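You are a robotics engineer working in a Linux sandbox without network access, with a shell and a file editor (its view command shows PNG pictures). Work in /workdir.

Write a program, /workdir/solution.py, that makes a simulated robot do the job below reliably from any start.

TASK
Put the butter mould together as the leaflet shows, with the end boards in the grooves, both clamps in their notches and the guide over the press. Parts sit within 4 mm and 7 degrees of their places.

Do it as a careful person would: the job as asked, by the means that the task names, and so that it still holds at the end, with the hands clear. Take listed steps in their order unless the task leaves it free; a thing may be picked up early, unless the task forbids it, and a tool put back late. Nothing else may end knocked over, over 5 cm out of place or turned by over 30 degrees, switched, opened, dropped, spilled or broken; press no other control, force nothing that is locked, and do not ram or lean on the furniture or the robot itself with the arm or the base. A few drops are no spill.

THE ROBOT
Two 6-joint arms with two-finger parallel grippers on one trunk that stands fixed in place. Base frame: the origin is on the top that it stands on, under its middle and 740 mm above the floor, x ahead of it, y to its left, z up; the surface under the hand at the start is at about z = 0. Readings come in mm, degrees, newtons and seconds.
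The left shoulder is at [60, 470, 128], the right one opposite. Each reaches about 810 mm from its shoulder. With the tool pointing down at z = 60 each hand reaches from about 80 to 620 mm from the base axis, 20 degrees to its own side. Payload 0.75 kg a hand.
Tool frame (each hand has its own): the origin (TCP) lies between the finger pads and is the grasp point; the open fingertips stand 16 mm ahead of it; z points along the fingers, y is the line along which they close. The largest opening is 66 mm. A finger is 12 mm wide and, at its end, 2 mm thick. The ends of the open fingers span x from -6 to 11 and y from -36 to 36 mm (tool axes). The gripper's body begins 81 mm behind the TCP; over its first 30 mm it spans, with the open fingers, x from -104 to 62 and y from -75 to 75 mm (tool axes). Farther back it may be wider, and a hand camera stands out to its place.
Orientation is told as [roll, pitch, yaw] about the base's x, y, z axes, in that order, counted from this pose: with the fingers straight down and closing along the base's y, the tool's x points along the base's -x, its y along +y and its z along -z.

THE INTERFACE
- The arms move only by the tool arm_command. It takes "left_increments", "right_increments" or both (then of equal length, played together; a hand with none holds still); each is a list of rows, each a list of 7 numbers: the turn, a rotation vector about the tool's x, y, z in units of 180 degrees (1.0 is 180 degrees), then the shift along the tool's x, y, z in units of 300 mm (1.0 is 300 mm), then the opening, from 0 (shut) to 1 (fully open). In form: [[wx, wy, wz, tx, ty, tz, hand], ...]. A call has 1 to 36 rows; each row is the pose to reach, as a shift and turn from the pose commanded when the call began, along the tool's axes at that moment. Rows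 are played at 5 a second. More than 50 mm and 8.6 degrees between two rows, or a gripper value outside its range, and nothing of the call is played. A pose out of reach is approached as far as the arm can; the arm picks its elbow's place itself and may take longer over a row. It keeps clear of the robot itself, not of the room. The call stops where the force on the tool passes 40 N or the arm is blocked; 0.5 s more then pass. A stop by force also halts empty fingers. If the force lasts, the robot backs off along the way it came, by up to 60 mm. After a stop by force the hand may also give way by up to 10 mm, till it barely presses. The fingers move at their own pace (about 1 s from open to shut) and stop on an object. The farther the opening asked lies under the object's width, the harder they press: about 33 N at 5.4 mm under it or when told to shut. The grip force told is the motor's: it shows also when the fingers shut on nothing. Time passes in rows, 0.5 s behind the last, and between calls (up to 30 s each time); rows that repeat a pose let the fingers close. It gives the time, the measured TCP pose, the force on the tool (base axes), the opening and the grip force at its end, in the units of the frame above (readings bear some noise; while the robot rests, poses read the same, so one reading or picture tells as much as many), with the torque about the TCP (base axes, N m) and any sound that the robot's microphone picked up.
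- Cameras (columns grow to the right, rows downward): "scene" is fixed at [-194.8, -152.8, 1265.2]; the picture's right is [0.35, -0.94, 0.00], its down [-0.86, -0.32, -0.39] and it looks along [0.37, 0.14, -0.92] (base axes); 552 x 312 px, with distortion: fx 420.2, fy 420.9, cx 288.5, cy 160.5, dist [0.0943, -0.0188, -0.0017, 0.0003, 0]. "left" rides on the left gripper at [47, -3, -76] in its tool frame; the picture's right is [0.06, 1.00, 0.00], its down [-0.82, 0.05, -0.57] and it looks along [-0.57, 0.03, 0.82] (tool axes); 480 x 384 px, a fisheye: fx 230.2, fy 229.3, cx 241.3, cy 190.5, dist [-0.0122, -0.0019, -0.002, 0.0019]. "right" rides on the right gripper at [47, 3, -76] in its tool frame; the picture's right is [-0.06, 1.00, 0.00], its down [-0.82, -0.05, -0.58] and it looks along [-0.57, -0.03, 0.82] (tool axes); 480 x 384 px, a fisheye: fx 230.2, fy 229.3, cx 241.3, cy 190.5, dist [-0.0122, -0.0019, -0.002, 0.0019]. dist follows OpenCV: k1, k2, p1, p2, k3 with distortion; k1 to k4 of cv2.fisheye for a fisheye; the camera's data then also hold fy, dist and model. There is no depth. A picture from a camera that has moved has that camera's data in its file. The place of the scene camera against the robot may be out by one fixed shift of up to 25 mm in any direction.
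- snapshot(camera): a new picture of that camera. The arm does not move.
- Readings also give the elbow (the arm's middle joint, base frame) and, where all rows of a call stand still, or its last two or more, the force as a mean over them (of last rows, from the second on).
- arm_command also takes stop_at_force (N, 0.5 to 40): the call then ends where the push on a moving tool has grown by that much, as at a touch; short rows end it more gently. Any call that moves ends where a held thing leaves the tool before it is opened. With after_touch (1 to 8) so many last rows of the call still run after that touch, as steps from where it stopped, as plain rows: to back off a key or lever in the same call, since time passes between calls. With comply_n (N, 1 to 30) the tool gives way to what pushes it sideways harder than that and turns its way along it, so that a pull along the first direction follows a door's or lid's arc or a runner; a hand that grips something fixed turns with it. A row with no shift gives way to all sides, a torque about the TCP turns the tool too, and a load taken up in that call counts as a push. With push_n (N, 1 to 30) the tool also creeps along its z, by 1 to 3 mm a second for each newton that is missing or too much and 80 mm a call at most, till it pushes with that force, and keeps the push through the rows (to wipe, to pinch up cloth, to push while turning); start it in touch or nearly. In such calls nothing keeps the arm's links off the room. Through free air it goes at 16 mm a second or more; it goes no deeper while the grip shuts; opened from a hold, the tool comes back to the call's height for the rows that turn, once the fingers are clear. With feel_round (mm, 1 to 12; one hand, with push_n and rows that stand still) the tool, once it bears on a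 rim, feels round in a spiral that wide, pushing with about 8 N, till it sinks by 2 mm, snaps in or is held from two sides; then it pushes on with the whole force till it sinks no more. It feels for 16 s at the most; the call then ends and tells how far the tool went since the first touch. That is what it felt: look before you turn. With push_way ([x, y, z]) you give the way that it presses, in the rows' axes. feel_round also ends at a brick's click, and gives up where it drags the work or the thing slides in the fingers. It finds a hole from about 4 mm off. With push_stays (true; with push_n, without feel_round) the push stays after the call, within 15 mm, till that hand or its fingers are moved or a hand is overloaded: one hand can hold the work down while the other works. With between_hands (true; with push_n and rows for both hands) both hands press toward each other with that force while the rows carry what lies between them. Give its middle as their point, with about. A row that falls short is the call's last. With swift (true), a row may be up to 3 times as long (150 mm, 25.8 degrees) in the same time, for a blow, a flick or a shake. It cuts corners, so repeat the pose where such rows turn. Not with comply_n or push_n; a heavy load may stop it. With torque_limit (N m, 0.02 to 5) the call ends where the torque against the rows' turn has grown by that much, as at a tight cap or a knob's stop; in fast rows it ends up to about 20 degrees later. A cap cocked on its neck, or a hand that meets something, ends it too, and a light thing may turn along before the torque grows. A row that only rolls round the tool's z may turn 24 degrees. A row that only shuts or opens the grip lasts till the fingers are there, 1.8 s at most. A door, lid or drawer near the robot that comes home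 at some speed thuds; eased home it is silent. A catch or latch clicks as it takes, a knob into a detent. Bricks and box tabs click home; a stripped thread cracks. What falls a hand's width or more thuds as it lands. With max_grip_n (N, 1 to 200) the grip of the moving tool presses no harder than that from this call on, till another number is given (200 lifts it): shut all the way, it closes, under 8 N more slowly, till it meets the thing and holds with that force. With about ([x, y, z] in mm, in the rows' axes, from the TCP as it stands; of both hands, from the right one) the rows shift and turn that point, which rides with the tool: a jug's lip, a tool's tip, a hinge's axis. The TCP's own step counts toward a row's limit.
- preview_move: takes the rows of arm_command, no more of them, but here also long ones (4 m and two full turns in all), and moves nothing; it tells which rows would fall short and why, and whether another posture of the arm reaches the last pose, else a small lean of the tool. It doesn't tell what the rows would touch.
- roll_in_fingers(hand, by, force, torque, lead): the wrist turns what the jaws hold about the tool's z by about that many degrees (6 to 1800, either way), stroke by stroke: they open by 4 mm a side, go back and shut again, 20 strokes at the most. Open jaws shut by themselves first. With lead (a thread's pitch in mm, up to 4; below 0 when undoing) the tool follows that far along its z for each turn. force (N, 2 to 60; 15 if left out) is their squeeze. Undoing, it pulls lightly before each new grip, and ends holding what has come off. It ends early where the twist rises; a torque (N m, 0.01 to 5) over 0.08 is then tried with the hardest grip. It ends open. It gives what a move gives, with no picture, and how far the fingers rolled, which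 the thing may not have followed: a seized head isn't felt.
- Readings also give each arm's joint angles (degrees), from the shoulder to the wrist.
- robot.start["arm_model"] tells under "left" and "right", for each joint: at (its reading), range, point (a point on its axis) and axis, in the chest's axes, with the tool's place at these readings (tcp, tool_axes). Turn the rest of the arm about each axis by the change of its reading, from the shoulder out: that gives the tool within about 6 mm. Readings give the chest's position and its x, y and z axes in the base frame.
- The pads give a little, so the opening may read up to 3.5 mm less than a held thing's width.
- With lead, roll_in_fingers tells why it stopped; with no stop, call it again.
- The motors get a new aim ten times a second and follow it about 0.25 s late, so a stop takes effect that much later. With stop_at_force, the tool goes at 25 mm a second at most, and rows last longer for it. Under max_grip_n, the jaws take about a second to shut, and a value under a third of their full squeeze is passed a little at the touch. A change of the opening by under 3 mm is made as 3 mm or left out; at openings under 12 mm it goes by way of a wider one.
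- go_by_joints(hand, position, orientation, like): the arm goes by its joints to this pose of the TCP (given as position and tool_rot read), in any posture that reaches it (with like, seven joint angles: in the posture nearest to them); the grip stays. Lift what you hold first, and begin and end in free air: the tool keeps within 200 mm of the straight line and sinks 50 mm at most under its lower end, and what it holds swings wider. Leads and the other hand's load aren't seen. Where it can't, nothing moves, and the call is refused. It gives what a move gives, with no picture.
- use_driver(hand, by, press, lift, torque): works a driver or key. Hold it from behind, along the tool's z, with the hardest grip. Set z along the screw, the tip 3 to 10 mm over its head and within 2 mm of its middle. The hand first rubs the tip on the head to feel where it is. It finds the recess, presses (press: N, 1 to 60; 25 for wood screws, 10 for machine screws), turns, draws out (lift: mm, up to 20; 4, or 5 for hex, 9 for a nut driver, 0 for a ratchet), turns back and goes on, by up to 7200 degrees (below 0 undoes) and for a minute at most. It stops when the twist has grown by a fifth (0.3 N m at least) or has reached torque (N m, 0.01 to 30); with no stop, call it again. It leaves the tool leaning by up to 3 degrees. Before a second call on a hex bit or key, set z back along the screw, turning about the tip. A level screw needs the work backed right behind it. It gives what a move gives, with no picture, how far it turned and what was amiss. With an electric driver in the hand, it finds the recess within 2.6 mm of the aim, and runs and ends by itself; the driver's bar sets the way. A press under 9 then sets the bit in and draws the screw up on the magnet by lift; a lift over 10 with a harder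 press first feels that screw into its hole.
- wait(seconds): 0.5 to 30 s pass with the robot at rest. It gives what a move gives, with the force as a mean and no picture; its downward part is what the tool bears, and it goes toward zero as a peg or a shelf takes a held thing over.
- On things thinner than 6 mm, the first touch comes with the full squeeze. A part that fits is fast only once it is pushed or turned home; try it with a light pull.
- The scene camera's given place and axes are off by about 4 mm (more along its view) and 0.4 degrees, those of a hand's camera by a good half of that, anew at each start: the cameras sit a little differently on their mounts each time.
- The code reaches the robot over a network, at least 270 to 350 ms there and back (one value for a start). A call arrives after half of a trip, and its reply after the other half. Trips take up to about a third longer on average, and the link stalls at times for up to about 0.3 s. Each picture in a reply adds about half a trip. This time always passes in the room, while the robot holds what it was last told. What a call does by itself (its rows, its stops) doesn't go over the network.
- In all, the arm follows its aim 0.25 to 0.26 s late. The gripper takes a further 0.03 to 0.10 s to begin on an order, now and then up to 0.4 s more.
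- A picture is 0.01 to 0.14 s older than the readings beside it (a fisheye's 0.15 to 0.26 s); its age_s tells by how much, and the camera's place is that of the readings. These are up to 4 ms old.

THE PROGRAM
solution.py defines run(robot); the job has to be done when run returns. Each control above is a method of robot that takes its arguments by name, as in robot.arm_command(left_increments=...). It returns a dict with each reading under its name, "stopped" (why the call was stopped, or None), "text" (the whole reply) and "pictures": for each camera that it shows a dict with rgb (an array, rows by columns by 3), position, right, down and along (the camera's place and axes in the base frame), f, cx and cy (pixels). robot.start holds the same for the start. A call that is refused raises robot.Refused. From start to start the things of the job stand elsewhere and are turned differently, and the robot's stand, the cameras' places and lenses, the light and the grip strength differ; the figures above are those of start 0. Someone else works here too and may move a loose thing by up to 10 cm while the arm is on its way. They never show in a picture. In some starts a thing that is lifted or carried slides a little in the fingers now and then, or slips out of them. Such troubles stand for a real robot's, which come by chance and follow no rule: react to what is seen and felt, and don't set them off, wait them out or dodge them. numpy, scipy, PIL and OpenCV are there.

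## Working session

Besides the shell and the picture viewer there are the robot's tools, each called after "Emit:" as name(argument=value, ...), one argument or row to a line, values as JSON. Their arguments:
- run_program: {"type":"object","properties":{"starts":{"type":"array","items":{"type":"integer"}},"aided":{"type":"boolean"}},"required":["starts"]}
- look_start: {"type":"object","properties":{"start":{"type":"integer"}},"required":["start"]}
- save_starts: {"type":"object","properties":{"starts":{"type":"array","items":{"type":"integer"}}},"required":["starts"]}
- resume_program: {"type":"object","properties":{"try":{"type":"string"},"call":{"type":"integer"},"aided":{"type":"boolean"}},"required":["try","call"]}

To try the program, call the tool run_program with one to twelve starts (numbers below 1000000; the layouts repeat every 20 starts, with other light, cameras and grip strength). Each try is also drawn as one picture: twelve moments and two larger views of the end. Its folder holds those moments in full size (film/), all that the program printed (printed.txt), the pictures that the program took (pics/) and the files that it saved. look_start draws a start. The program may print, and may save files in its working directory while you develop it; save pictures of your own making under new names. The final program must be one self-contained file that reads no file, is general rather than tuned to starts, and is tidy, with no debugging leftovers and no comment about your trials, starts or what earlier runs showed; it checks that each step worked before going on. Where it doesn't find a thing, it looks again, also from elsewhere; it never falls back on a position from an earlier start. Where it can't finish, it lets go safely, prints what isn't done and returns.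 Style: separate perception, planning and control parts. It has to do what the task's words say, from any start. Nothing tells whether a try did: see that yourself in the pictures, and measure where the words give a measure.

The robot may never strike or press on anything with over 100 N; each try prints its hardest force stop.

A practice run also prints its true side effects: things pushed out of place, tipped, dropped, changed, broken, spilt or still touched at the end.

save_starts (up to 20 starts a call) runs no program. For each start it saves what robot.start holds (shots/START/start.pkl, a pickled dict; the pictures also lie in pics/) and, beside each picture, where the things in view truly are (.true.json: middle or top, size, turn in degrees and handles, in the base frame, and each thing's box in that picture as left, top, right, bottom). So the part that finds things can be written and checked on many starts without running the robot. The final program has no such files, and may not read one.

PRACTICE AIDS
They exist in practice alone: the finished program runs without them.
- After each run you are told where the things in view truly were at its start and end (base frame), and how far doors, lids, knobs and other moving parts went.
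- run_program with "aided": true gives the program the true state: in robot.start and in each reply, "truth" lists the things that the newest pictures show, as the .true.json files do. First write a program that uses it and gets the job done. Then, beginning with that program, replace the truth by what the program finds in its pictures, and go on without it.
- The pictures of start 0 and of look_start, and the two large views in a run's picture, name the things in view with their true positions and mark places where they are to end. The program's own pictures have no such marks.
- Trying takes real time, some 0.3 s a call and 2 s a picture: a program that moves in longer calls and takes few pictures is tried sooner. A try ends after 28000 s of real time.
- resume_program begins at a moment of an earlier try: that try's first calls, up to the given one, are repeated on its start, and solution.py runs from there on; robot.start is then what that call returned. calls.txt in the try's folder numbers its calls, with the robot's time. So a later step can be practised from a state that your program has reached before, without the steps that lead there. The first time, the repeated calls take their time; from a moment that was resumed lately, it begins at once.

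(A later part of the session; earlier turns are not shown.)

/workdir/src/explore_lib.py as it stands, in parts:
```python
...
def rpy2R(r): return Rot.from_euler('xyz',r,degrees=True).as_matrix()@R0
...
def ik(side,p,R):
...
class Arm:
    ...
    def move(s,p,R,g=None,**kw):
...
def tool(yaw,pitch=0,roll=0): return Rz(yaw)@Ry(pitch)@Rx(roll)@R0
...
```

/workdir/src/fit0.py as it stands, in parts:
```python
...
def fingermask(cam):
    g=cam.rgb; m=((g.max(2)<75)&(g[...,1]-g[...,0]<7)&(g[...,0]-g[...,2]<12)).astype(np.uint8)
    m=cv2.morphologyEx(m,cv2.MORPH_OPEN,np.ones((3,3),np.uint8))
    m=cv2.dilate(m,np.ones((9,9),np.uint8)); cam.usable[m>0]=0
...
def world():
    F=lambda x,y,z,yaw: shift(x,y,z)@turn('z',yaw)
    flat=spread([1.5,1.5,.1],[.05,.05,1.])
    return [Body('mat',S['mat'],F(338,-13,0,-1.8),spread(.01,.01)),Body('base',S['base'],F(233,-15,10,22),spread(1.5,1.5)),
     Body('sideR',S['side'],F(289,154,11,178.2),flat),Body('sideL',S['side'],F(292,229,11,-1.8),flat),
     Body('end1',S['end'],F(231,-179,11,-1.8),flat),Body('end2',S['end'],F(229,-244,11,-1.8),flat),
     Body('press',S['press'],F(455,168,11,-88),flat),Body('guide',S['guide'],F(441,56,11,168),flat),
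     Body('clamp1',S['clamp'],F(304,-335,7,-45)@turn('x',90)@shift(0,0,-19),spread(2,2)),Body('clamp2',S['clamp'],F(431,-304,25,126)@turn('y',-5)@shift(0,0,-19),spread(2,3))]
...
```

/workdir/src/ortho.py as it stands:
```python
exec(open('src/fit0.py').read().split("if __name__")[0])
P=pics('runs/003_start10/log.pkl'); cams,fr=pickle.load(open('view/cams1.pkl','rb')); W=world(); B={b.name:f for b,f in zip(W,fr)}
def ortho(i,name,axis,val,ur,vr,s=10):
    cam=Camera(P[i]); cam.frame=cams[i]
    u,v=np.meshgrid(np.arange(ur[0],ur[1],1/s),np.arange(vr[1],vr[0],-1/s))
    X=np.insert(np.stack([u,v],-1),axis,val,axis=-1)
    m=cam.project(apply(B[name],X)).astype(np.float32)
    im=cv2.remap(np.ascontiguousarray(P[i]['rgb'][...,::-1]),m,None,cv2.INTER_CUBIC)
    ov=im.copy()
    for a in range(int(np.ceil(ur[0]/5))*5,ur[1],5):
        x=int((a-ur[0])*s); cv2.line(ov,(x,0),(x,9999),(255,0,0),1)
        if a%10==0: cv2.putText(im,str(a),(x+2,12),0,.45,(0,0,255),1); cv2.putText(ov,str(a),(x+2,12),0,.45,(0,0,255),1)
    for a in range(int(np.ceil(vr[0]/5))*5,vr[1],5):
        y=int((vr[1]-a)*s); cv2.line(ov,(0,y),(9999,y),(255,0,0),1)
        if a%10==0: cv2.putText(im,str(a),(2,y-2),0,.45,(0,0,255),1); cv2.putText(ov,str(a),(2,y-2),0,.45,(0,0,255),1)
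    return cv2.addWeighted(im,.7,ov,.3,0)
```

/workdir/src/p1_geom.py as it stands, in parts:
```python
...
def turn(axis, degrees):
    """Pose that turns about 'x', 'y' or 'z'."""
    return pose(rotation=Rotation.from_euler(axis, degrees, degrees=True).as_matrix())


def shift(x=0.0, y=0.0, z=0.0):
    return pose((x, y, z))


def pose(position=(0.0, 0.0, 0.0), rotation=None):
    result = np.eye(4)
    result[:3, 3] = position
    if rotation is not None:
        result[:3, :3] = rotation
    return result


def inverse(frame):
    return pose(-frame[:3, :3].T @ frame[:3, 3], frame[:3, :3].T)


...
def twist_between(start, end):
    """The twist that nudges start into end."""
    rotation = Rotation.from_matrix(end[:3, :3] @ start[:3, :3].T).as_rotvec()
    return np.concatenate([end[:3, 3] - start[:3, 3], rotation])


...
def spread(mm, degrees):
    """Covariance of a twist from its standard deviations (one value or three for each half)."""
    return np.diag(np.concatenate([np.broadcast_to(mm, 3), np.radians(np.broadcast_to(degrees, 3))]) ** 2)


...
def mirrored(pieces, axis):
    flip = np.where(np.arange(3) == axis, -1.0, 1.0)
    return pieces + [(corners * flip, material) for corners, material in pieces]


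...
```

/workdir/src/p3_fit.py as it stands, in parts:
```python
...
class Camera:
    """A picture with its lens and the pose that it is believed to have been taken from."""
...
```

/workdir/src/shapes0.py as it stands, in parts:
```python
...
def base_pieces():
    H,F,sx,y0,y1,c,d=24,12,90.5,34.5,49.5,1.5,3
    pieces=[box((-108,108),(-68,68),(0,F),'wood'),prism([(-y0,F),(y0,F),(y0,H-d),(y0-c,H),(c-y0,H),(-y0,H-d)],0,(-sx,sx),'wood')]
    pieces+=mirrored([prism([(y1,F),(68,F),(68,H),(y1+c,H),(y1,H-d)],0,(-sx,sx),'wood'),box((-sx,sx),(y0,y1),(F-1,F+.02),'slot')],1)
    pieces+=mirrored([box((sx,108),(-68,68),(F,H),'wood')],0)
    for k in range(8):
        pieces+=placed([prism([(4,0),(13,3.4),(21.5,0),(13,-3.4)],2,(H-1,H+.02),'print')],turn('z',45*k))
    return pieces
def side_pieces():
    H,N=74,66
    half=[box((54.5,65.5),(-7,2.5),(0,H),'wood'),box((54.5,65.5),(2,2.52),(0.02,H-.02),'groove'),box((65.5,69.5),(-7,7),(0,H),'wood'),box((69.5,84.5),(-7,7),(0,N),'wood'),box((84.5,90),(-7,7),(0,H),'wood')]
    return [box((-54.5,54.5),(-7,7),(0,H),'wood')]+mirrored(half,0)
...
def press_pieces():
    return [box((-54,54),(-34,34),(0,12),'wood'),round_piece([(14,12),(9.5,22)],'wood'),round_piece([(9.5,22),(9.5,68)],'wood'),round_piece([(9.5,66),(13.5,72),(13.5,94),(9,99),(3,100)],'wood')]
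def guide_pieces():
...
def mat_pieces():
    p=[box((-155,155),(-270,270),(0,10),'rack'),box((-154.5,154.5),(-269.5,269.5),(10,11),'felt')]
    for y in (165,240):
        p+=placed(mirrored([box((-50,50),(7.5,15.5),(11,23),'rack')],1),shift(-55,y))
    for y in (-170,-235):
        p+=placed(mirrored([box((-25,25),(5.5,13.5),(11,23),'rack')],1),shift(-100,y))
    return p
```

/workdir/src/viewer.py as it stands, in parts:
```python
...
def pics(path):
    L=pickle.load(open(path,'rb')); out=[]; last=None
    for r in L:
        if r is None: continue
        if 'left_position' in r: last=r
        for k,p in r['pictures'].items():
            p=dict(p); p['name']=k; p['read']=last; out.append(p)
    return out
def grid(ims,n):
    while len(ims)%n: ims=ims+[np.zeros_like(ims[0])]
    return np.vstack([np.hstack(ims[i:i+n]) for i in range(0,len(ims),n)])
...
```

View /workdir/view/a.png

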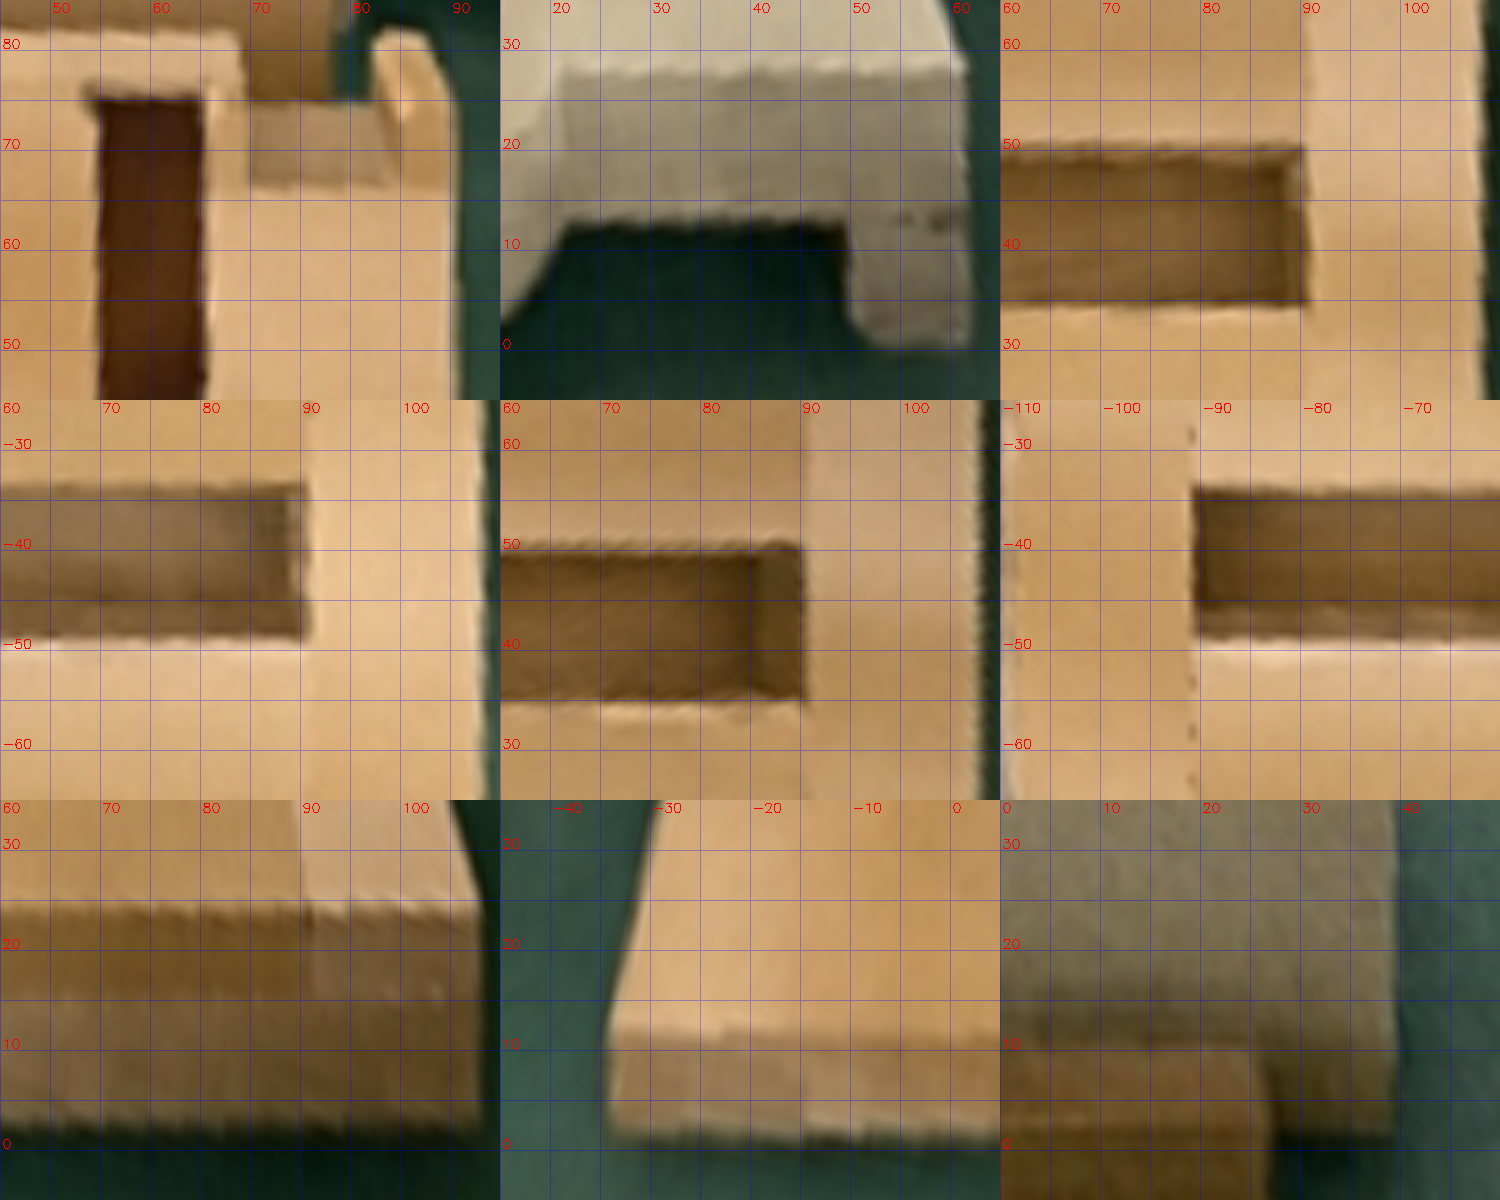

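```bash
cd /workdir; python3 - <<'EOF'
s=open('src/shapes0.py').read()
a=s.index("    H,F,sx"); b=s.index("    pieces+=mirrored([box((sx,108)")
s=s[:a]+"""    H,F,sx,y0,y1=24,15,90.8,34.2,49.8
    pieces=[box((-108,108),(-68,68),(2,F),'wood'),box((-sx,sx),(-y0,y0),(F,H),'wood')]
    pieces+=mirrored([box((-sx,sx),(y1,68),(F,H),'wood'),box((-sx,sx),(y0,y1),(F-1,F+.02),'slot')],1)
"""+s[b:]
s=s.replace("(0,H),'wood'","(1.5,H),'wood'").replace("(0,N)","(1.5,N)").replace("(0.02,H-.02)","(1.52,H-.02)").replace("(0,65)","(1.5,65)").replace("(-34,34),(0,12)","(-34,34),(1.5,12)").replace("13.5","14").replace("(5.5,14)","(5.5,13.5)")
open('src/shapes0.py','w').write(s)
EOF
python3 src/bundle.py | grep -E '^(base|side|3|mat)'
cat > src/kinfit.py <<'EOF'
exec(open('src/ortho.py').read())
from explore_lib import ik, rpy2R
from scipy.optimize import least_squares
def fk(side,q):
    s=-1 if side=='left' else 1
    return shift(60,-s*470,128)@turn('z',s*q[0])@turn('y',q[1])@shift(59.5,0,300)@turn('y',q[3])@shift(0,0,300)@turn('z',s*q[4])@turn('y',q[5])@turn('z',s*q[6])@shift(0,0,199.8)
np.set_printoptions(linewidth=200,suppress=True,precision=2)
for side in ('left','right'):
    idx=[i for i in cams if P[i]['name']==side]
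    M=[];Q=[];QT=[]
    for i in idx:
        r=P[i]['read']; T=pose(r[side+'_position'],rpy2R(r[side+'_tool_rot'])); M.append(inverse(T)@Camera(P[i]).told)
    Mm=pose(np.mean([m[:3,3] for m in M],0),Rotation.from_matrix([m[:3,:3] for m in M]).mean().as_matrix())
    print(side,Mm.round(4).tolist(),np.std([m[:3,3] for m in M],0))
    for i in idx:
        T=Camera(P[i]).told@inverse(Mm); q=ik(side,T[:3,3],T[:3,:3]); Tt=cams[i]@inverse(Mm); qt=ik(side,Tt[:3,3],Tt[:3,:3])
        _,p,R=P[i]['read']['cmd']; qc=ik(side,p,R); Q.append(q)
        print(i,np.delete(q,2).round(0),'true-read',np.delete(qt-q,2),'read-cmd',np.delete(q-qc,2))
EOF
python3 src/kinfit.py
```

```text
3 rms 0.3713396664596415 inl 0.7622386492258709
base round -0.0 10 1 +0.17 120
base round -0.0 6 1 +0.24 112
base round 0.0 16 1 +0.22 130
base round 0.0 18 1 +0.27 262
base [-1.0, 0.0, 0.0] -90.8 -0.32 306
base [0.0, -1.0, 0.0] -34.2 +0.48 498
base [0.0, -1.0, 0.0] -49.8 -0.92 1570
base [0.0, 0.0, -1.0] -15.0 -6.29 190
base [0.0, 0.0, -1.0] -2.0 -0.49 297
base [0.0, 0.0, 1.0] 15.0 +6.06 189
base [0.0, 1.0, 0.0] 34.2 -0.51 1733
base [0.0, 1.0, 0.0] 49.8 +1.10 549
base [0.0, 1.0, 0.0] 68.0 -0.13 2107
base [1.0, 0.0, 0.0] 90.8 +0.94 79
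mat [-1.0, 0.0, 0.0] 125.0 +0.18 60
mat [0.0, -1.0, 0.0] -149.5 +0.31 227
mat [0.0, -1.0, 0.0] -172.5 -0.27 101
mat [0.0, -1.0, 0.0] -224.5 -0.28 113
mat [0.0, -1.0, 0.0] -247.5 +0.51 54
mat [0.0, -1.0, 0.0] 183.5 +0.52 59
mat [0.0, -1.0, 0.0] 248.5 +0.62 100
mat [0.0, -1.0, 0.0] 270.0 +0.25 309
mat [0.0, 0.0, -1.0] -10.0 +0.34 233
mat [0.0, 0.0, -1.0] -11.0 -0.48 145
mat [0.0, 0.0, -1.0] 0.0 -0.15 173
mat [0.0, 0.0, 1.0] 10.0 -0.40 53
mat [0.0, 1.0, 0.0] -240.5 -1.07 50
mat [0.0, 1.0, 0.0] 157.5 +1.51 59
mat [0.0, 1.0, 0.0] 180.5 +0.16 98
mat [0.0, 1.0, 0.0] 232.5 +0.81 96
mat [0.0, 1.0, 0.0] 255.5 +0.22 134
mat [0.0, 1.0, 0.0] 270.0 +0.30 207
mat [1.0, 0.0, 0.0] -5.0 -0.45 58
mat [1.0, 0.0, 0.0] -75.0 -0.56 55
side [-1.0, 0.0, 0.0] -54.5 +0.27 244
side [-1.0, 0.0, 0.0] -65.5 -0.61 179
side [-1.0, 0.0, 0.0] -84.5 +0.17 251
side [0.0, 0.0, -1.0] -1.5 -0.21 179
side [0.0, 1.0, 0.0] 2.5 -0.14 721
side [0.0, 1.0, 0.0] 7.0 +0.13 2491
side [1.0, 0.0, 0.0] 54.5 -0.17 593
side [1.0, 0.0, 0.0] 65.5 +1.16 813
side [1.0, 0.0, 0.0] 84.5 +0.18 175
side [1.0, 0.0, 0.0] 90.0 +0.24 1196
mat [338.  -13.   11.5] -1.8 0.01
base [233.1 -15.7  23.2] 22.03 1.1
sideR [287.7 153.9  49.1] 178.22 0.14
sideL [290.3 229.   48.9] -1.79 0.09
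left [[0.0601, -0.817, -0.5735, 46.9714], [0.9982, 0.0494, 0.0343, -2.3702], [0.0003, -0.5745, 0.8185, -75.186], [0.0, 0.0, 0.0, 1.0]] [0.58 0.28 0.28]
3 [38. 29. 62.  0. 90. 37.] true-read [-0.82 -1.89  1.98  2.54 -1.12  4.24] read-cmd [ 0.05  0.29 -0.8   0.16  1.56 -0.29]
4 [ 33.  -0. 112.   7.  45. -16.] true-read [-1.08 -2.21  1.94  2.66 -1.06  4.24] read-cmd [-0.39 -0.53 -0.84  0.33  1.94 -0.68]
5 [ 16.  14.  96.  32.  65. -86.] true-read [-1.92 -1.52  1.57  3.63 -0.68  2.94] read-cmd [-0.08 -0.36 -1.   -0.33  1.78  0.52]
6 [ 55.  22.  87. -18.  52.  44.] true-read [-0.44 -1.67  2.1   1.74 -1.1   5.26] read-cmd [ 0.16 -0.33 -0.79  0.7   1.44 -0.92]
7 [ 35.  31.  74.  24.  67. -73.] true-read [-1.45 -1.65  2.01  3.38 -1.3   3.32] read-cmd [ 0.11 -0.1  -0.41 -0.31  1.14  0.12]
8 [47. 51. 32.  0. 99.  2.] true-read [-0.88 -3.27  5.2   2.59 -3.07  4.08] read-cmd [-0.14  0.55 -1.13  0.12  1.32 -0.8 ]
9 [49.  1. 93.  0. 86. 49.] true-read [-0.21 -1.52  0.89  2.34 -0.28  4.96] read-cmd [-0.06 -0.01 -0.36  0.02  1.   -0.44]
10 [43. 11. 90.  0. 80. 42.] true-read [-0.44 -1.77  1.46  2.34 -0.73  4.79] read-cmd [ 0.14  0.06 -0.61  0.06  1.38 -0.29]
11 [ 57.  -3. 107.   0.  76.  56.] true-read [ 0.01 -1.35  0.63  2.26  0.    5.36] read-cmd [-0.11 -0.14 -1.34  0.16  1.55 -0.53]
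12 [ 20. -17. 130.  27.  61. -83.] true-read [-2.15 -1.7   1.16  3.54 -0.09  3.05] read-cmd [-0.49 -0.48 -1.2  -0.33  2.28 -0.11]
13 [ 16.  -2. 120.  34.  59. -91.] true-read [-2.15 -1.61  1.29  3.5  -0.16  2.99] read-cmd [-0.06 -0.64 -0.89 -0.61  1.86  0.76]
14 [ 28. -27. 144.  34.  53. -81.] true-read [-1.93 -2.19  1.13  3.15  0.18  3.76] read-cmd [-1.16 -0.22 -0.6  -0.19  1.67 -0.83]
15 [ 54.   7.  95.   0.  80. -37.] true-read [-0.88 -1.29  0.82  2.91 -0.51  4.26] read-cmd [ 0.17 -0.31 -0.22  0.34  1.4  -0.39]
16 [ 98.  -9. 127. -37.  71. 112.] true-read [ 1.16 -0.16 -0.09  2.93  1.51  5.59] read-cmd [-0.06 -1.5  -0.17  0.36  0.89 -1.87]
17 [ 63.  18.  83.  -7.  87. 134.] true-read [-0.18 -0.51 -0.04  2.63  0.36  4.89] read-cmd [ 0.12 -0.31 -0.83  0.19  1.28 -0.39]
18 [ 52.  21.  81.  -4.  82. 122.] true-read [-0.23 -1.04  0.71  2.41 -0.1   4.92] read-cmd [ 0.19 -0.48  0.05  0.12  0.81 -0.21]
19 [71. 20. 74. -1. 77.  2.] true-read [-0.63 -1.26  1.31  2.49 -1.02  4.51] read-cmd [ 0.07 -0.16 -0.08 -0.08  0.95 -0.35]
20 [71. 25. 75. -1. 70.  2.] true-read [-0.67 -1.26  1.45  2.46 -1.13  4.56] read-cmd [ 0.17 -0.78 -0.26 -0.08  1.27 -0.2 ]
21 [69. 34. 50.  0. 97. 91.] true-read [-0.2  -0.84  0.63  2.2  -0.33  4.86] read-cmd [-0.   -0.   -0.14  0.    0.76 -0.34]
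22 [ 81.  31.  68.  -5.  83. 103.] true-read [-0.1  -0.44  0.19  2.15  0.02  5.18] read-cmd [ 0.33 -0.4  -0.1   0.08  1.04 -0.44]
23 [59. 27. 75.  0. 79. 81.] true-read [-0.35 -1.09  0.91  2.24 -0.37  4.99] read-cmd [-0.21 -0.08 -0.85  0.01  1.21 -0.79]
24 [ 60.  10. 105.   5.  46. -11.] true-read [-0.72 -1.57  1.61  2.33 -1.17  4.72] read-cmd [ 0.04 -0.77  0.05  0.46  1.14 -0.63]
right [[-0.0601, -0.8171, -0.5733, 47.717], [0.9982, -0.0492, -0.0344, 2.8556], [-0.0001, -0.5744, 0.8186, -75.8476], [0.0, 0.0, 0.0, 1.0]] [0.34 0.76 0.18]
25 [ 26.  -6. 119.   0.  67.  26.] true-read [-2.04 -0.42 -0.02  4.33 -0.51 -8.2 ] read-cmd [ 0.23 -0.57 -0.44  0.12  1.07  0.19]
26 [ 31.  -2. 121.   0.  61. -14.] true-read [-1.83 -0.58  0.12  4.27 -0.43 -7.98] read-cmd [ 0.42 -0.75  0.02  0.18  0.66  0.43]
27 [ 18.  -3. 124.  10.  64.  58.] true-read [-2.04 -0.16 -0.29  3.94 -0.27 -7.96] read-cmd [ 0.16 -0.84 -0.53 -0.17  1.46  0.05]
28 [ 18.  -8. 129.  13.  36. -27.] true-read [-2.26 -0.46  0.07  5.41 -0.24 -9.09] read-cmd [-0.1  -0.89 -0.61 -0.13  1.79  0.12]
29 [23. 12. 96.  0. 72. 77.] true-read [-1.92 -0.3  -0.26  4.34 -0.36 -8.08] read-cmd [-0.25 -0.58 -0.22  0.27  0.97 -0.55]
30 [ 55.  -6. 110.   0.  76.  55.] true-read [-1.75 -0.85  0.28  4.06 -0.32 -7.79] read-cmd [ 0.24 -0.24 -0.93  0.01  1.12  0.45]
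31 [ 22. -29. 147.  34.  54. -85.] true-read [-3.58 -0.59 -0.05  4.5   1.42 -9.24] read-cmd [ 0.29 -2.    0.11 -0.8   1.33  1.41]
32 [ 90. -11. 131. -34.  64. 106.] true-read [-1.09 -1.42  0.8   3.88 -0.41 -7.19] read-cmd [ 0.57 -0.38 -0.47  0.26  0.92 -0.34]
33 [ 64. -27. 137.  -8.  52.  23.] true-read [-2.05 -1.6   0.44  4.81  0.02 -8.52] read-cmd [ 0.14 -0.96 -0.55 -0.19  1.43  0.06]
34 [ 65.  19.  78.   7.  77. -48.] true-read [-1.34 -1.53  1.34  4.23 -0.66 -7.46] read-cmd [ 0.32  0.26 -0.85 -0.27  1.2   0.58]
35 [68. 28. 63.  0. 89. 46.] true-read [-1.16 -1.28  1.21  3.93 -0.85 -7.22] read-cmd [ 0.02 -0.    0.1   0.04  0.75 -0.14]
36 [ 50.  17.  96.  26.  58. -75.] true-read [-1.66 -1.22  1.26  4.75 -0.65 -8.08] read-cmd [ 0.34 -1.    0.32 -0.39  0.85  0.7 ]
```

```bash
cd /workdir; cat src/explore_lib.py > solution.py; cat >> solution.py <<'EOF'
def run(robot):
    A={s:Arm(robot,s) for s in ('left','right')}; log=[]
    A['right'].move([250,-380,240],[0,0,0])
    a=A['left']; R=tool(0,0); p=np.array([270,30,110.])
    a.move(p+[0,0,50],R)
    def go(d,snap=True,**kw):
        r=a.move(p+d,R,**kw); log.append(r)
        if snap: log.append(robot.snapshot(camera='left'))
    go([0,0,0])
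    for t in (0.5,1,3):
        r=robot.wait(seconds=t); r['cmd']=('left',a.p.copy(),a.R.copy()); log.append(r); log.append(robot.snapshot(camera='left'))
    for ax in (2,0,1):
        for v in (2,4,6,8,12,10,8,6,4,2,0,-4,-8,-6,-4,-2,0):
            d=np.zeros(3); d[ax]=-v; go(d)
    for g in (0.7,0.4,0.2,0.0):
        a.move([250,330,200],R,g=g,hold=6); log.append(a.last); log.append(robot.snapshot(camera='left'))
    pickle.dump(log,open('log.pkl','wb'))
EOF
python3 - <<'EOF'
import sys; sys.path.insert(0,'/workdir/src')
for f in ('p0_head','p1_geom'): exec(open(f'/workdir/src/{f}.py').read())
import pickle
np.set_printoptions(linewidth=200,suppress=True,precision=4)
for i in range(0,20,4):
    d=pickle.load(open(f'/workdir/shots/{i}/start.pkl','rb'))
    for s in ('left','right'):
        m=d['arm_model'][s]; T=pose(np.array(m['tcp'])+[0,0,128],np.array(m['tool_axes']).T); p=d['pictures'][s]
        C=pose(p['position'],np.array([p['right'],p['down'],p['along']]).T)
        print(i,s,(inverse(T)@C)[:3].ravel(),p['cx'],p['cy'],p['dist'])
EOF
```

```text
0 left [  0.0609  -0.8174  -0.5728  47.0819   0.9982   0.0505   0.0339  -3.6774   0.0013  -0.574    0.819  -75.4148] 241.3 190.5 [-0.0122 -0.0019 -0.002   0.0019]
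0 right [ -0.0589  -0.8175  -0.5729  46.8389   0.9982  -0.0474  -0.0351   3.4432   0.0014  -0.5739   0.8189 -75.8456] 241.3 190.5 [-0.0122 -0.0019 -0.002   0.0019]
4 left [  0.0597  -0.8174  -0.5728  47.3928   0.9982   0.0485   0.0348  -3.2179  -0.0007  -0.574    0.8189 -75.1306] 241.3 190.5 [-0.0122 -0.0019 -0.002   0.0019]
4 right [ -0.0598  -0.8176  -0.5729  46.0808   0.9982  -0.0491  -0.034    2.6434  -0.0004  -0.5739   0.8189 -75.9159] 241.3 190.5 [-0.0122 -0.0019 -0.002   0.0019]
8 left [  0.0599  -0.8161  -0.5746  46.1793   0.9982   0.0486   0.0353  -2.6757  -0.0009  -0.5757   0.8177 -75.0128] 241.3 190.5 [-0.0122 -0.0019 -0.002   0.0019]
8 right [ -0.0597  -0.8162  -0.5744  48.1217   0.9982  -0.0493  -0.0336   2.6266  -0.0009  -0.5755   0.8179 -75.8605] 241.3 190.5 [-0.0122 -0.0019 -0.002   0.0019]
12 left [  0.0607  -0.8161  -0.5747  47.8609   0.9982   0.05     0.0345  -3.1753   0.0005  -0.5758   0.8175 -75.1918] 241.3 190.5 [-0.0122 -0.0019 -0.002   0.0019]
12 right [ -0.0587  -0.8162  -0.5749  46.1188   0.9984  -0.0477  -0.0342   3.0588   0.0004  -0.5759   0.8176 -75.8425] 241.3 190.5 [-0.0122 -0.0019 -0.002   0.0019]
16 left [  0.0595  -0.8165  -0.5741  46.9114   0.9982   0.0498   0.0326  -3.6036   0.0019  -0.575    0.8181 -75.1282] 241.3 190.5 [-0.0122 -0.0019 -0.002   0.0019]
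16 right [ -0.0601  -0.8165  -0.5743  46.7263   0.9982  -0.0483  -0.0357   3.9119   0.0013  -0.5752   0.818  -75.8599] 241.3 190.5 [-0.0122 -0.0019 -0.002   0.0019]
```

Emit:
run_program(
  starts=[10],
  aided=true,
)

```text
start 10: the program ran to its end; ended at 121 s after 120 calls; force stops 0; side effects: none; picture: runs/004_start10/film.png
truly, at the start (base frame, mm): butter mould base middle [233.0, -15.0, 22.0], turned 22.0 degrees; long mould side middle [289.0, 154.0, 48.0], turned 178.0 degrees; mould end board middle [231.0, -179.0, 44.0], turned -92.0 degrees; mould clamp middle [304.0, -335.0, 7.0], turned -135.0 degrees; long mould side middle [292.0, 229.0, 48.0], turned -2.0 degrees; mould end board middle [229.0, -244.0, 44.0], turned -92.0 degrees; mould clamp middle [431.0, -304.0, 25.0], turned -144.0 degrees; butter press middle [455.0, 168.0, 61.0], turned -88.0 degrees; press guide middle [441.0, 56.0, 25.0], turned 78.0 degrees; butter mould board middle [338.0, -13.0, 12.0], turned -92.0 degrees; butter mould leaflet middle [650.0, 66.0, 133.0], turned -95.0 degrees
truly, at the end (base frame, mm): butter mould base middle [233.0, -15.0, 22.0], turned 22.0 degrees; long mould side middle [289.0, 154.0, 48.0], turned 178.0 degrees; mould end board middle [231.0, -179.0, 44.0], turned -92.0 degrees; mould clamp middle [304.0, -335.0, 7.0], turned -135.0 degrees; long mould side middle [292.0, 229.0, 48.0], turned -2.0 degrees; mould end board middle [229.0, -244.0, 44.0], turned -92.0 degrees; mould clamp middle [431.0, -304.0, 25.0], turned -144.0 degrees; butter press middle [455.0, 168.0, 61.0], turned -88.0 degrees; press guide middle [441.0, 56.0, 25.0], turned 78.0 degrees; butter mould board middle [338.0, -13.0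, 12.0], turned -92.0 degrees
```

```bash
cd /workdir; cat > src/an4.py <<'EOF'
exec(open('src/ortho.py').read())
from explore_lib import ik, rpy2R
np.set_printoptions(linewidth=200,suppress=True,precision=2)
P4=pics('runs/004_start10/log.pkl')
Mm=pose([47,-3,-75.5],Rotation.from_matrix([[0.06,-0.817,-0.5735],[0.9982,0.0494,0.0343],[0,-0.5745,0.8185]]).as_matrix())
corr=None; rec=[]
for k,p in enumerate(P4[:-4]):
    cam=Camera(p); fingermask(cam); W=world()
    for b,f in zip(W,fr): b.frame=f.copy(); b.doubt=spread(.05,.02)
    r=p['read']
    if corr is not None: cam.frame=cam.told@corr
    fit=Fit(cam,spread(6,3) if corr is None else spread(2,1),W,W,pivot=np.array(r['left_position'])).run((30,14,6,3,3) if corr is None else (6,3,3))
    corr=inverse(cam.told)@cam.frame
    T=cam.told@inverse(Mm); Tt=cam.frame@inverse(Mm); _,pc,Rc=r['cmd']
    if k==0: T0=Tt@inverse(T)
    d=twist_between(T0@T,Tt)
    q=ik('left',T[:3,3],T[:3,:3]); qc=ik('left',pc,Rc)
    if k==0: q0=q
    print(pc-[270,30,110],'read',np.array(r['left_position'])-[270,30,110],'pic',T[:3,3]-[270,30,110],'true-d',d[:3].round(1),np.degrees(d[3:]).round(1),'q-qc',np.delete(q-qc,2),'F',r['left_wrist_force'])
cv2.imwrite('view/a.png',grid([cv2.resize(np.ascontiguousarray(((p['rgb'][...,::-1]/255.)**.6*255).astype(np.uint8)),None,fx=1.5,fy=1.5) for p in P4[-4:]],2))
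EOF
python3 src/an4.py | sed 's/  */ /g'
```

```text
[0. 0. 0.] read [-1.7 3. 5. ] pic [-1.21 3.78 4.41] true-d [ 0. -0. 0.] [-0. -0. 0.] q-qc [-0.1 -0.7 0.3 0.09 0.8 -0.67] F [-0.2, -0.5, 3.5]
[0. 0. 0.] read [-2.1 3.3 4.6] pic [-1.25 3.85 3.89] true-d [-0. 0.1 0. ] [ 0. -0. 0.] q-qc [-0.1 -0.65 0.32 0.09 0.79 -0.66] F [-0.1, -0.5, 2.4]
[0. 0. 0.] read [-2.1 3.3 3.9] pic [-1.48 4.14 3.47] true-d [ 0.2 -0. -0.2] [0. 0. 0.] q-qc [-0.09 -0.66 0.42 0.09 0.77 -0.64] F [-0.1, 0.5, 2.5]
[0. 0. 0.] read [-2.2 3.3 3. ] pic [-1.67 4.28 2.62] true-d [ 0.3 0.2 -0.2] [ 0. -0. -0.] q-qc [-0.08 -0.59 0.47 0.11 0.77 -0.63] F [-0.4, 0.5, 1.7]
[ 0. 0. -2.] read [-2.2 3.4 2.7] pic [-1.69 4.31 2.21] true-d [ 0.4 0.1 -0.2] [ 0. -0. 0.] q-qc [-0.08 -0.64 0.24 0.11 1.07 -0.62] F [0.3, 1.9, 1.2]
[ 0. 0. -4.] read [-1.9 3.1 1.9] pic [-1.59 3.82 1.56] true-d [ 0.5 0.1 -0.2] [ 0. -0. 0.] q-qc [-0.07 -0.71 0.09 0.1 1.14 -0.62] F [-0.1, 0.9, 3.6]
[ 0. 0. -6.] read [-1.5 2.2 -0.6] pic [-1.18 3. -1.23] true-d [0.6 0.1 0.1] [-0. -0. 0.] q-qc [-0.07 -0.5 -0.1 0.1 1.1 -0.63] F [0.7, -0.5, 3.7]
[ 0. 0. -8.] read [-1.8 2.9 -3. ] pic [-1.22 3.6 -3.25] true-d [ 0.4 0.1 -0.1] [ 0. -0. 0.1] q-qc [-0.09 -0.56 -0. 0.1 1.15 -0.66] F [1.1, -1.8, 2.8]
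[ 0. 0. -12.] read [-1.2 1.6 -6.6] pic [-1.07 2.39 -6.83] true-d [ 0.9 0.3 -0.3] [ 0. -0. 0.1] q-qc [-0.05 -0.43 -0.3 0.11 1.21 -0.59] F [0.3, -0.2, 3.0]
[ 0. 0. -10.] read [-1.3 1.7 -7.1] pic [-1.1 2.55 -7.14] true-d [ 0.8 0.2 -0.4] [ 0.1 -0. 0.1] q-qc [-0.06 -0.32 -0.03 0.11 0.88 -0.59] F [0.1, 1.5, 0.9]
[ 0. 0. -8.] read [-1.8 2.6 -7.2] pic [-1.28 3.24 -7.43] true-d [ 0.6 0.6 -0.2] [ 0. -0. 0.1] q-qc [-0.07 -0.13 0.11 0.1 0.87 -0.59] F [-1.8, 5.2, -0.7]
[ 0. 0. -6.] read [-2.7 3.6 -7.3] pic [-1.78 4.27 -7.34] true-d [ 0.7 0.5 -0.2] [ 0.1 -0. 0.1] q-qc [-0.07 -0.03 0.31 0.1 0.92 -0.59] F [-3.3, 5.7, -2.6]
[ 0. 0. -4.] read [-2.3 3.8 -6.5] pic [-1.84 4.5 -6.86] true-d [ 0.6 0.5 -0.1] [ 0.1 -0. 0.1] q-qc [-0.07 0.07 0.46 0.1 0.79 -0.59] F [-3.5, 7.2, -2.8]
[ 0. 0. -2.] read [-2.2 3.2 -3.7] pic [-1.32 4.04 -4.06] true-d [ 0.2 0.1 -0.1] [ 0. -0.1 0. ] q-qc [-0.11 0.14 0.18 0.1 0.96 -0.64] F [-2.3, 6.9, -3.2]
[0. 0. 0.] read [-1.8 3.1 -1.9] pic [-1.45 3.68 -2.27] true-d [ 0.4 0.2 -0. ] [ 0. -0.1 0. ] q-qc [-0.08 0.22 0.09 0.11 1. -0.61] F [-2.8, 5.6, -3.0]
[0. 0. 4.] read [-2.3 3.5 0. ] pic [-1.79 4.06 -0.24] true-d [ 0.5 0.2 -0.2] [ 0. -0.1 0. ] q-qc [-0.06 0.37 0.22 0.11 0.96 -0.6 ] F [-3.0, 6.3, -2.3]
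[0. 0. 8.] read [-1.9 3. 3.4] pic [-1.5 3.68 3.05] true-d [ 0.3 -0. -0.1] [ 0.1 -0.1 -0. ] q-qc [-0.07 0.5 0.14 0.11 0.93 -0.62] F [-1.9, 5.3, -3.3]
[0. 0. 6.] read [-1.8 2.8 3.7] pic [-1.48 3.53 3.26] true-d [ 0.3 -0. 0.1] [ 0.1 -0.1 -0. ] q-qc [-0.07 0.42 -0.15 0.11 1.26 -0.61] F [0.5, -0.1, 0.3]
[0. 0. 4.] read [-1.7 2.2 3.8] pic [-1.18 2.95 3.41] true-d [ 0.2 -0. -0. ] [ 0.1 -0.1 -0. ] q-qc [-0.07 0.36 -0.47 0.11 1.47 -0.59] F [1.4, -3.3, 0.9]
[0. 0. 2.] read [-1.6 2.1 2.5] pic [-1.08 3. 1.96] true-d [ 0.3 -0.1 0.1] [ 0. -0. -0.] q-qc [-0.07 0.24 -0.37 0.09 1.37 -0.6 ] F [3.1, -6.2, 2.7]
[0. 0. 0.] read [-1.3 2.1 1.6] pic [-0.94 2.88 1.28] true-d [ 0.2 0. -0.3] [ 0.1 -0. 0. ] q-qc [-0.09 0.15 -0.5 0.1 1.48 -0.62] F [3.4, -6.2, 2.6]
[-2. 0. 0.] read [-1.2 1.9 1.1] pic [-0.9 2.71 0.81] true-d [ 0.3 0. -0.3] [ 0.1 -0. 0. ] q-qc [-0.3 0.33 -0.69 0.1 1.42 -0.79] F [2.6, -5.4, 2.0]
[-4. 0. 0.] read [-2.6 1.9 0.3] pic [-2.17 2.68 0.07] true-d [ 0.2 0.2 -0.4] [ 0. -0. 0.] q-qc [-0.37 0.51 -0.84 0.11 1.51 -0.83] F [3.9, -5.7, 1.4]
[-6. 0. 0.] read [-4.6 2.4 -2.3] pic [-4.31 3.39 -2.7 ] true-d [ 0.3 0.4 -0.2] [ 0.1 -0.1 0.1] q-qc [-0.39 0.66 -0.55 0.11 1.32 -0.86] F [4.9, -7.7, 1.0]
[-8. 0. 0.] read [-7.3 2.2 -3. ] pic [-6.87 2.97 -3.42] true-d [ 0.3 0.6 -0.2] [ 0.1 -0.1 0. ] q-qc [-0.31 0.8 -0.64 0.1 1.39 -0.73] F [4.3, -8.5, 1.4]
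[-12. 0. 0.] read [-11.8 3. -7.3] pic [-11.31 3.91 -7.44] true-d [ 0.3 1.1 -0.6] [ 0.1 -0.1 0.1] q-qc [-0.31 1.09 -0.31 0.11 1.23 -0.75] F [5.7, -11.8, 0.1]
[-10. 0. 0.] read [-11.8 3. -7.1] pic [-11.4 3.97 -7.23] true-d [ 0.4 1.1 -0.5] [ 0.1 -0.1 0.1] q-qc [-0.09 0.86 0.01 0.11 1.1 -0.53] F [1.9, -5.9, -1.7]
[-8. 0. 0.] read [-11.6 2.2 -5.7] pic [-10.86 2.84 -5.76] true-d [ 0.3 1.4 -0.6] [ 0.1 -0.1 0.1] q-qc [ 0.13 0.73 -0.07 0.1 1.09 -0.28] F [-1.3, 1.1, -3.2]
[-6. 0. 0.] read [-8.5 2.6 -4.3] pic [-8.05 3.36 -4.61] true-d [ 0.3 0.8 -0.4] [ 0.1 -0. 0.1] q-qc [ 0.01 0.46 0.14 0.11 0.89 -0.35] F [-2.6, 3.9, -2.3]
[-4. 0. 0.] read [-7.3 2.3 -3.2] pic [-6.86 3.05 -3.47] true-d [ 0.3 0.6 -0.4] [ 0.1 -0. 0.1] q-qc [ 0.11 0.3 0.2 0.11 0.86 -0.28] F [-2.4, 6.2, -2.1]
[-2. 0. 0.] read [-4.9 2.8 -2.7] pic [-4.39 3.6 -2.74] true-d [ 0.3 0.5 -0.4] [ 0.1 -0. 0. ] q-qc [ 0.03 0.12 0.34 0.1 0.78 -0.38] F [-2.6, 7.0, -2.4]
[0. 0. 0.] read [-3.6 2.3 -0.7] pic [-3.31 2.76 -0.9 ] true-d [ 0.4 0.5 -0.3] [ 0.1 -0. 0. ] q-qc [ 0.17 -0.01 0.2 0.11 0.87 -0.27] F [-4.6, 7.7, -3.4]
[4. 0. 0.] read [0.4 2. 1.1] pic [0.9 2.61 1.16] true-d [ 0.3 -0.1 -0.3] [ 0. -0.1 0. ] q-qc [ 0.15 -0.2 0.12 0.11 0.93 -0.27] F [-4.9, 9.4, -2.4]
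[8. 0. 0.] read [4.9 1.7 1.3] pic [5.2 2.39 0.96] true-d [ 0.4 -0.5 0.1] [ 0. -0. -0.] q-qc [ 0.13 -0.12 0.01 0.1 0.96 -0.22] F [-5.1, 10.8, -2.0]
[6. 0. 0.] read [4.9 1.8 1.4] pic [5.26 2.57 0.94] true-d [ 0.3 -0.5 0.2] [ 0. -0. -0.] q-qc [-0.1 0.09 -0.33 0.1 1.16 -0.44] F [-2.3, 4.3, -1.0]
[4. 0. 0.] read [4.4 1.5 1.4] pic [4.76 2.23 1.04] true-d [ 0.3 -0.4 0.1] [ 0. -0. -0.] q-qc [-0.24 0.29 -0.68 0.1 1.32 -0.64] F [-0.7, 3.3, -1.0]
[2. 0. 0.] read [2.1 0.8 1.2] pic [2.79 1.6 0.96] true-d [ 0.1 -0.6 -0.1] [ 0. -0. -0.] q-qc [-0.2 0.42 -0.87 0.08 1.38 -0.65] F [0.7, -2.0, 1.4]
[0. 0. 0.] read [ 0.9 1.7 -1.5] pic [ 1.27 2.56 -1.86] true-d [ 0.3 -0.3 -0.1] [ 0.1 -0.1 0. ] q-qc [-0.31 0.61 -0.64 0.12 1.27 -0.76] F [2.9, -5.6, 2.5]
[ 0. -2. 0.] read [-0.4 1. -1.6] pic [ 0.1 1.75 -1.94] true-d [0.2 0.1 0. ] [ 0. -0.1 0. ] q-qc [-0.24 0.27 -0.07 0.1 1.02 -0.69] F [-3.2, 6.5, -2.2]
[ 0. -4. 0.] read [-1.2 -0.5 1.2] pic [-0.59 0.31 0.81] true-d [-0. -0.2 -0.3] [ 0.1 -0. -0. ] q-qc [-0.2 -0.15 0.09 0.11 1.08 -0.65] F [-3.5, 8.5, -2.1]
[ 0. -6. 0.] read [-0.4 -2.6 2.3] pic [ 0.41 -1.91 1.86] true-d [-0.4 -0.2 -0.1] [ 0.1 -0. -0. ] q-qc [-0.29 -0.2 -0.03 0.11 1.06 -0.73] F [-2.8, 8.3, -1.4]
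[ 0. -8. 0.] read [-0.5 -4.4 2.2] pic [ 0.19 -3.79 2.05] true-d [-0.3 -0.1 -0.5] [ 0.1 -0. -0. ] q-qc [-0.28 -0.23 -0.01 0.12 1.1 -0.72] F [-4.6, 9.5, -2.8]
[ 0. -12. 0.] read [-0.5 -8.2 2. ] pic [-0.06 -7.33 1.68] true-d [-0.5 -0.4 -0.4] [ 0.1 0. -0.1] q-qc [-0.26 -0.36 0.29 0.1 0.89 -0.7 ] F [-4.7, 9.8, -2.2]
[ 0. -10. 0.] read [-0.5 -8.4 2. ] pic [-0.06 -7.43 1.68] true-d [-0.6 -0.4 -0.4] [ 0.1 0. -0.1] q-qc [-0.16 0.05 -0.41 0.1 1.18 -0.61] F [-1.1, 3.3, 0.2]
[ 0. -8. 0.] read [-1.2 -7.3 0. ] pic [-0.65 -6.36 -0.32] true-d [-0.5 -0.2 -0.5] [ 0.1 -0. -0. ] q-qc [-0.06 0.48 -0.74 0.11 1.39 -0.5 ] F [2.3, -6.6, 2.0]
[ 0. -6. 0.] read [-2.5 -4.2 -5.3] pic [-2.07 -3.65 -5.28] true-d [ 0.1 0.1 -0.4] [ 0.1 -0.1 0. ] q-qc [ 0.06 0.85 -0.38 0.11 1.25 -0.39] F [2.9, -6.7, -0.6]
[ 0. -4. 0.] read [-3.2 -2.9 -7.5] pic [-2.62 -2.19 -7.64] true-d [ 0.2 0.4 -0.3] [ 0.1 -0.1 0. ] q-qc [ 0.15 1.22 -0.52 0.09 1.33 -0.3 ] F [6.3, -12.6, 0.3]
[ 0. -2. 0.] read [-3.4 -1.9 -8.5] pic [-2.88 -1.05 -8.77] true-d [ 0.3 0.3 -0.2] [ 0.1 -0.1 0. ] q-qc [ 0.22 1.48 -0.73 0.09 1.37 -0.2 ] F [5.9, -12.4, -0.2]
[0. 0. 0.] read [-2.3 -0.6 -8.5] pic [-1.62 0.35 -8.69] true-d [ 0.4 0.1 -0.3] [ 0.1 -0.1 0.1] q-qc [ 0.11 1.7 -1.12 0.11 1.54 -0.31] F [6.2, -11.9, -0.3]
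[0. 4. 0.] read [-2.1 4. -8.9] pic [-1.65 4.7 -9.16] true-d [ 0.8 0.3 -0. ] [ 0.1 -0.1 0.1] q-qc [ 0.1 1.57 -0.78 0.1 1.23 -0.34] F [6.8, -12.6, 0.6]
[0. 8. 0.] read [-1.9 8.4 -8.8] pic [-1.19 9.24 -8.98] true-d [1.1 0.3 0.1] [ 0.1 -0.1 0.1] q-qc [ 0.02 1.52 -0.72 0.11 1.24 -0.4 ] F [5.9, -12.5, -0.2]
[0. 6. 0.] read [-1.9 8.5 -8.5] pic [-1.07 9.19 -8.67] true-d [0.9 0.3 0.1] [ 0.1 -0.1 0.1] q-qc [-0.1 1.12 -0.14 0.11 1.01 -0.52] F [0.6, -2.0, -1.7]
[0. 4. 0.] read [-1. 7.2 -6.3] pic [-0.79 7.95 -6.48] true-d [ 1.1 0.3 -0.2] [ 0.1 -0.1 0.1] q-qc [-0.16 0.69 0.14 0.11 0.86 -0.56] F [-1.7, 3.4, -3.0]
[0. 2. 0.] read [-0.4 5.8 -3.6] pic [ 0.24 6.31 -3.77] true-d [0.6 0. 0.1] [ 0. -0.1 0.1] q-qc [-0.29 0.34 0.18 0.09 0.82 -0.71] F [-2.1, 5.8, -2.3]
[0. 0. 0.] read [-0.4 4.4 -1.9] pic [ 0.17 4.84 -2.21] true-d [0.4 0.2 0. ] [ 0. -0. 0.] q-qc [-0.3 0.01 0.42 0.09 0.69 -0.73] F [-2.8, 6.5, -3.3]
```

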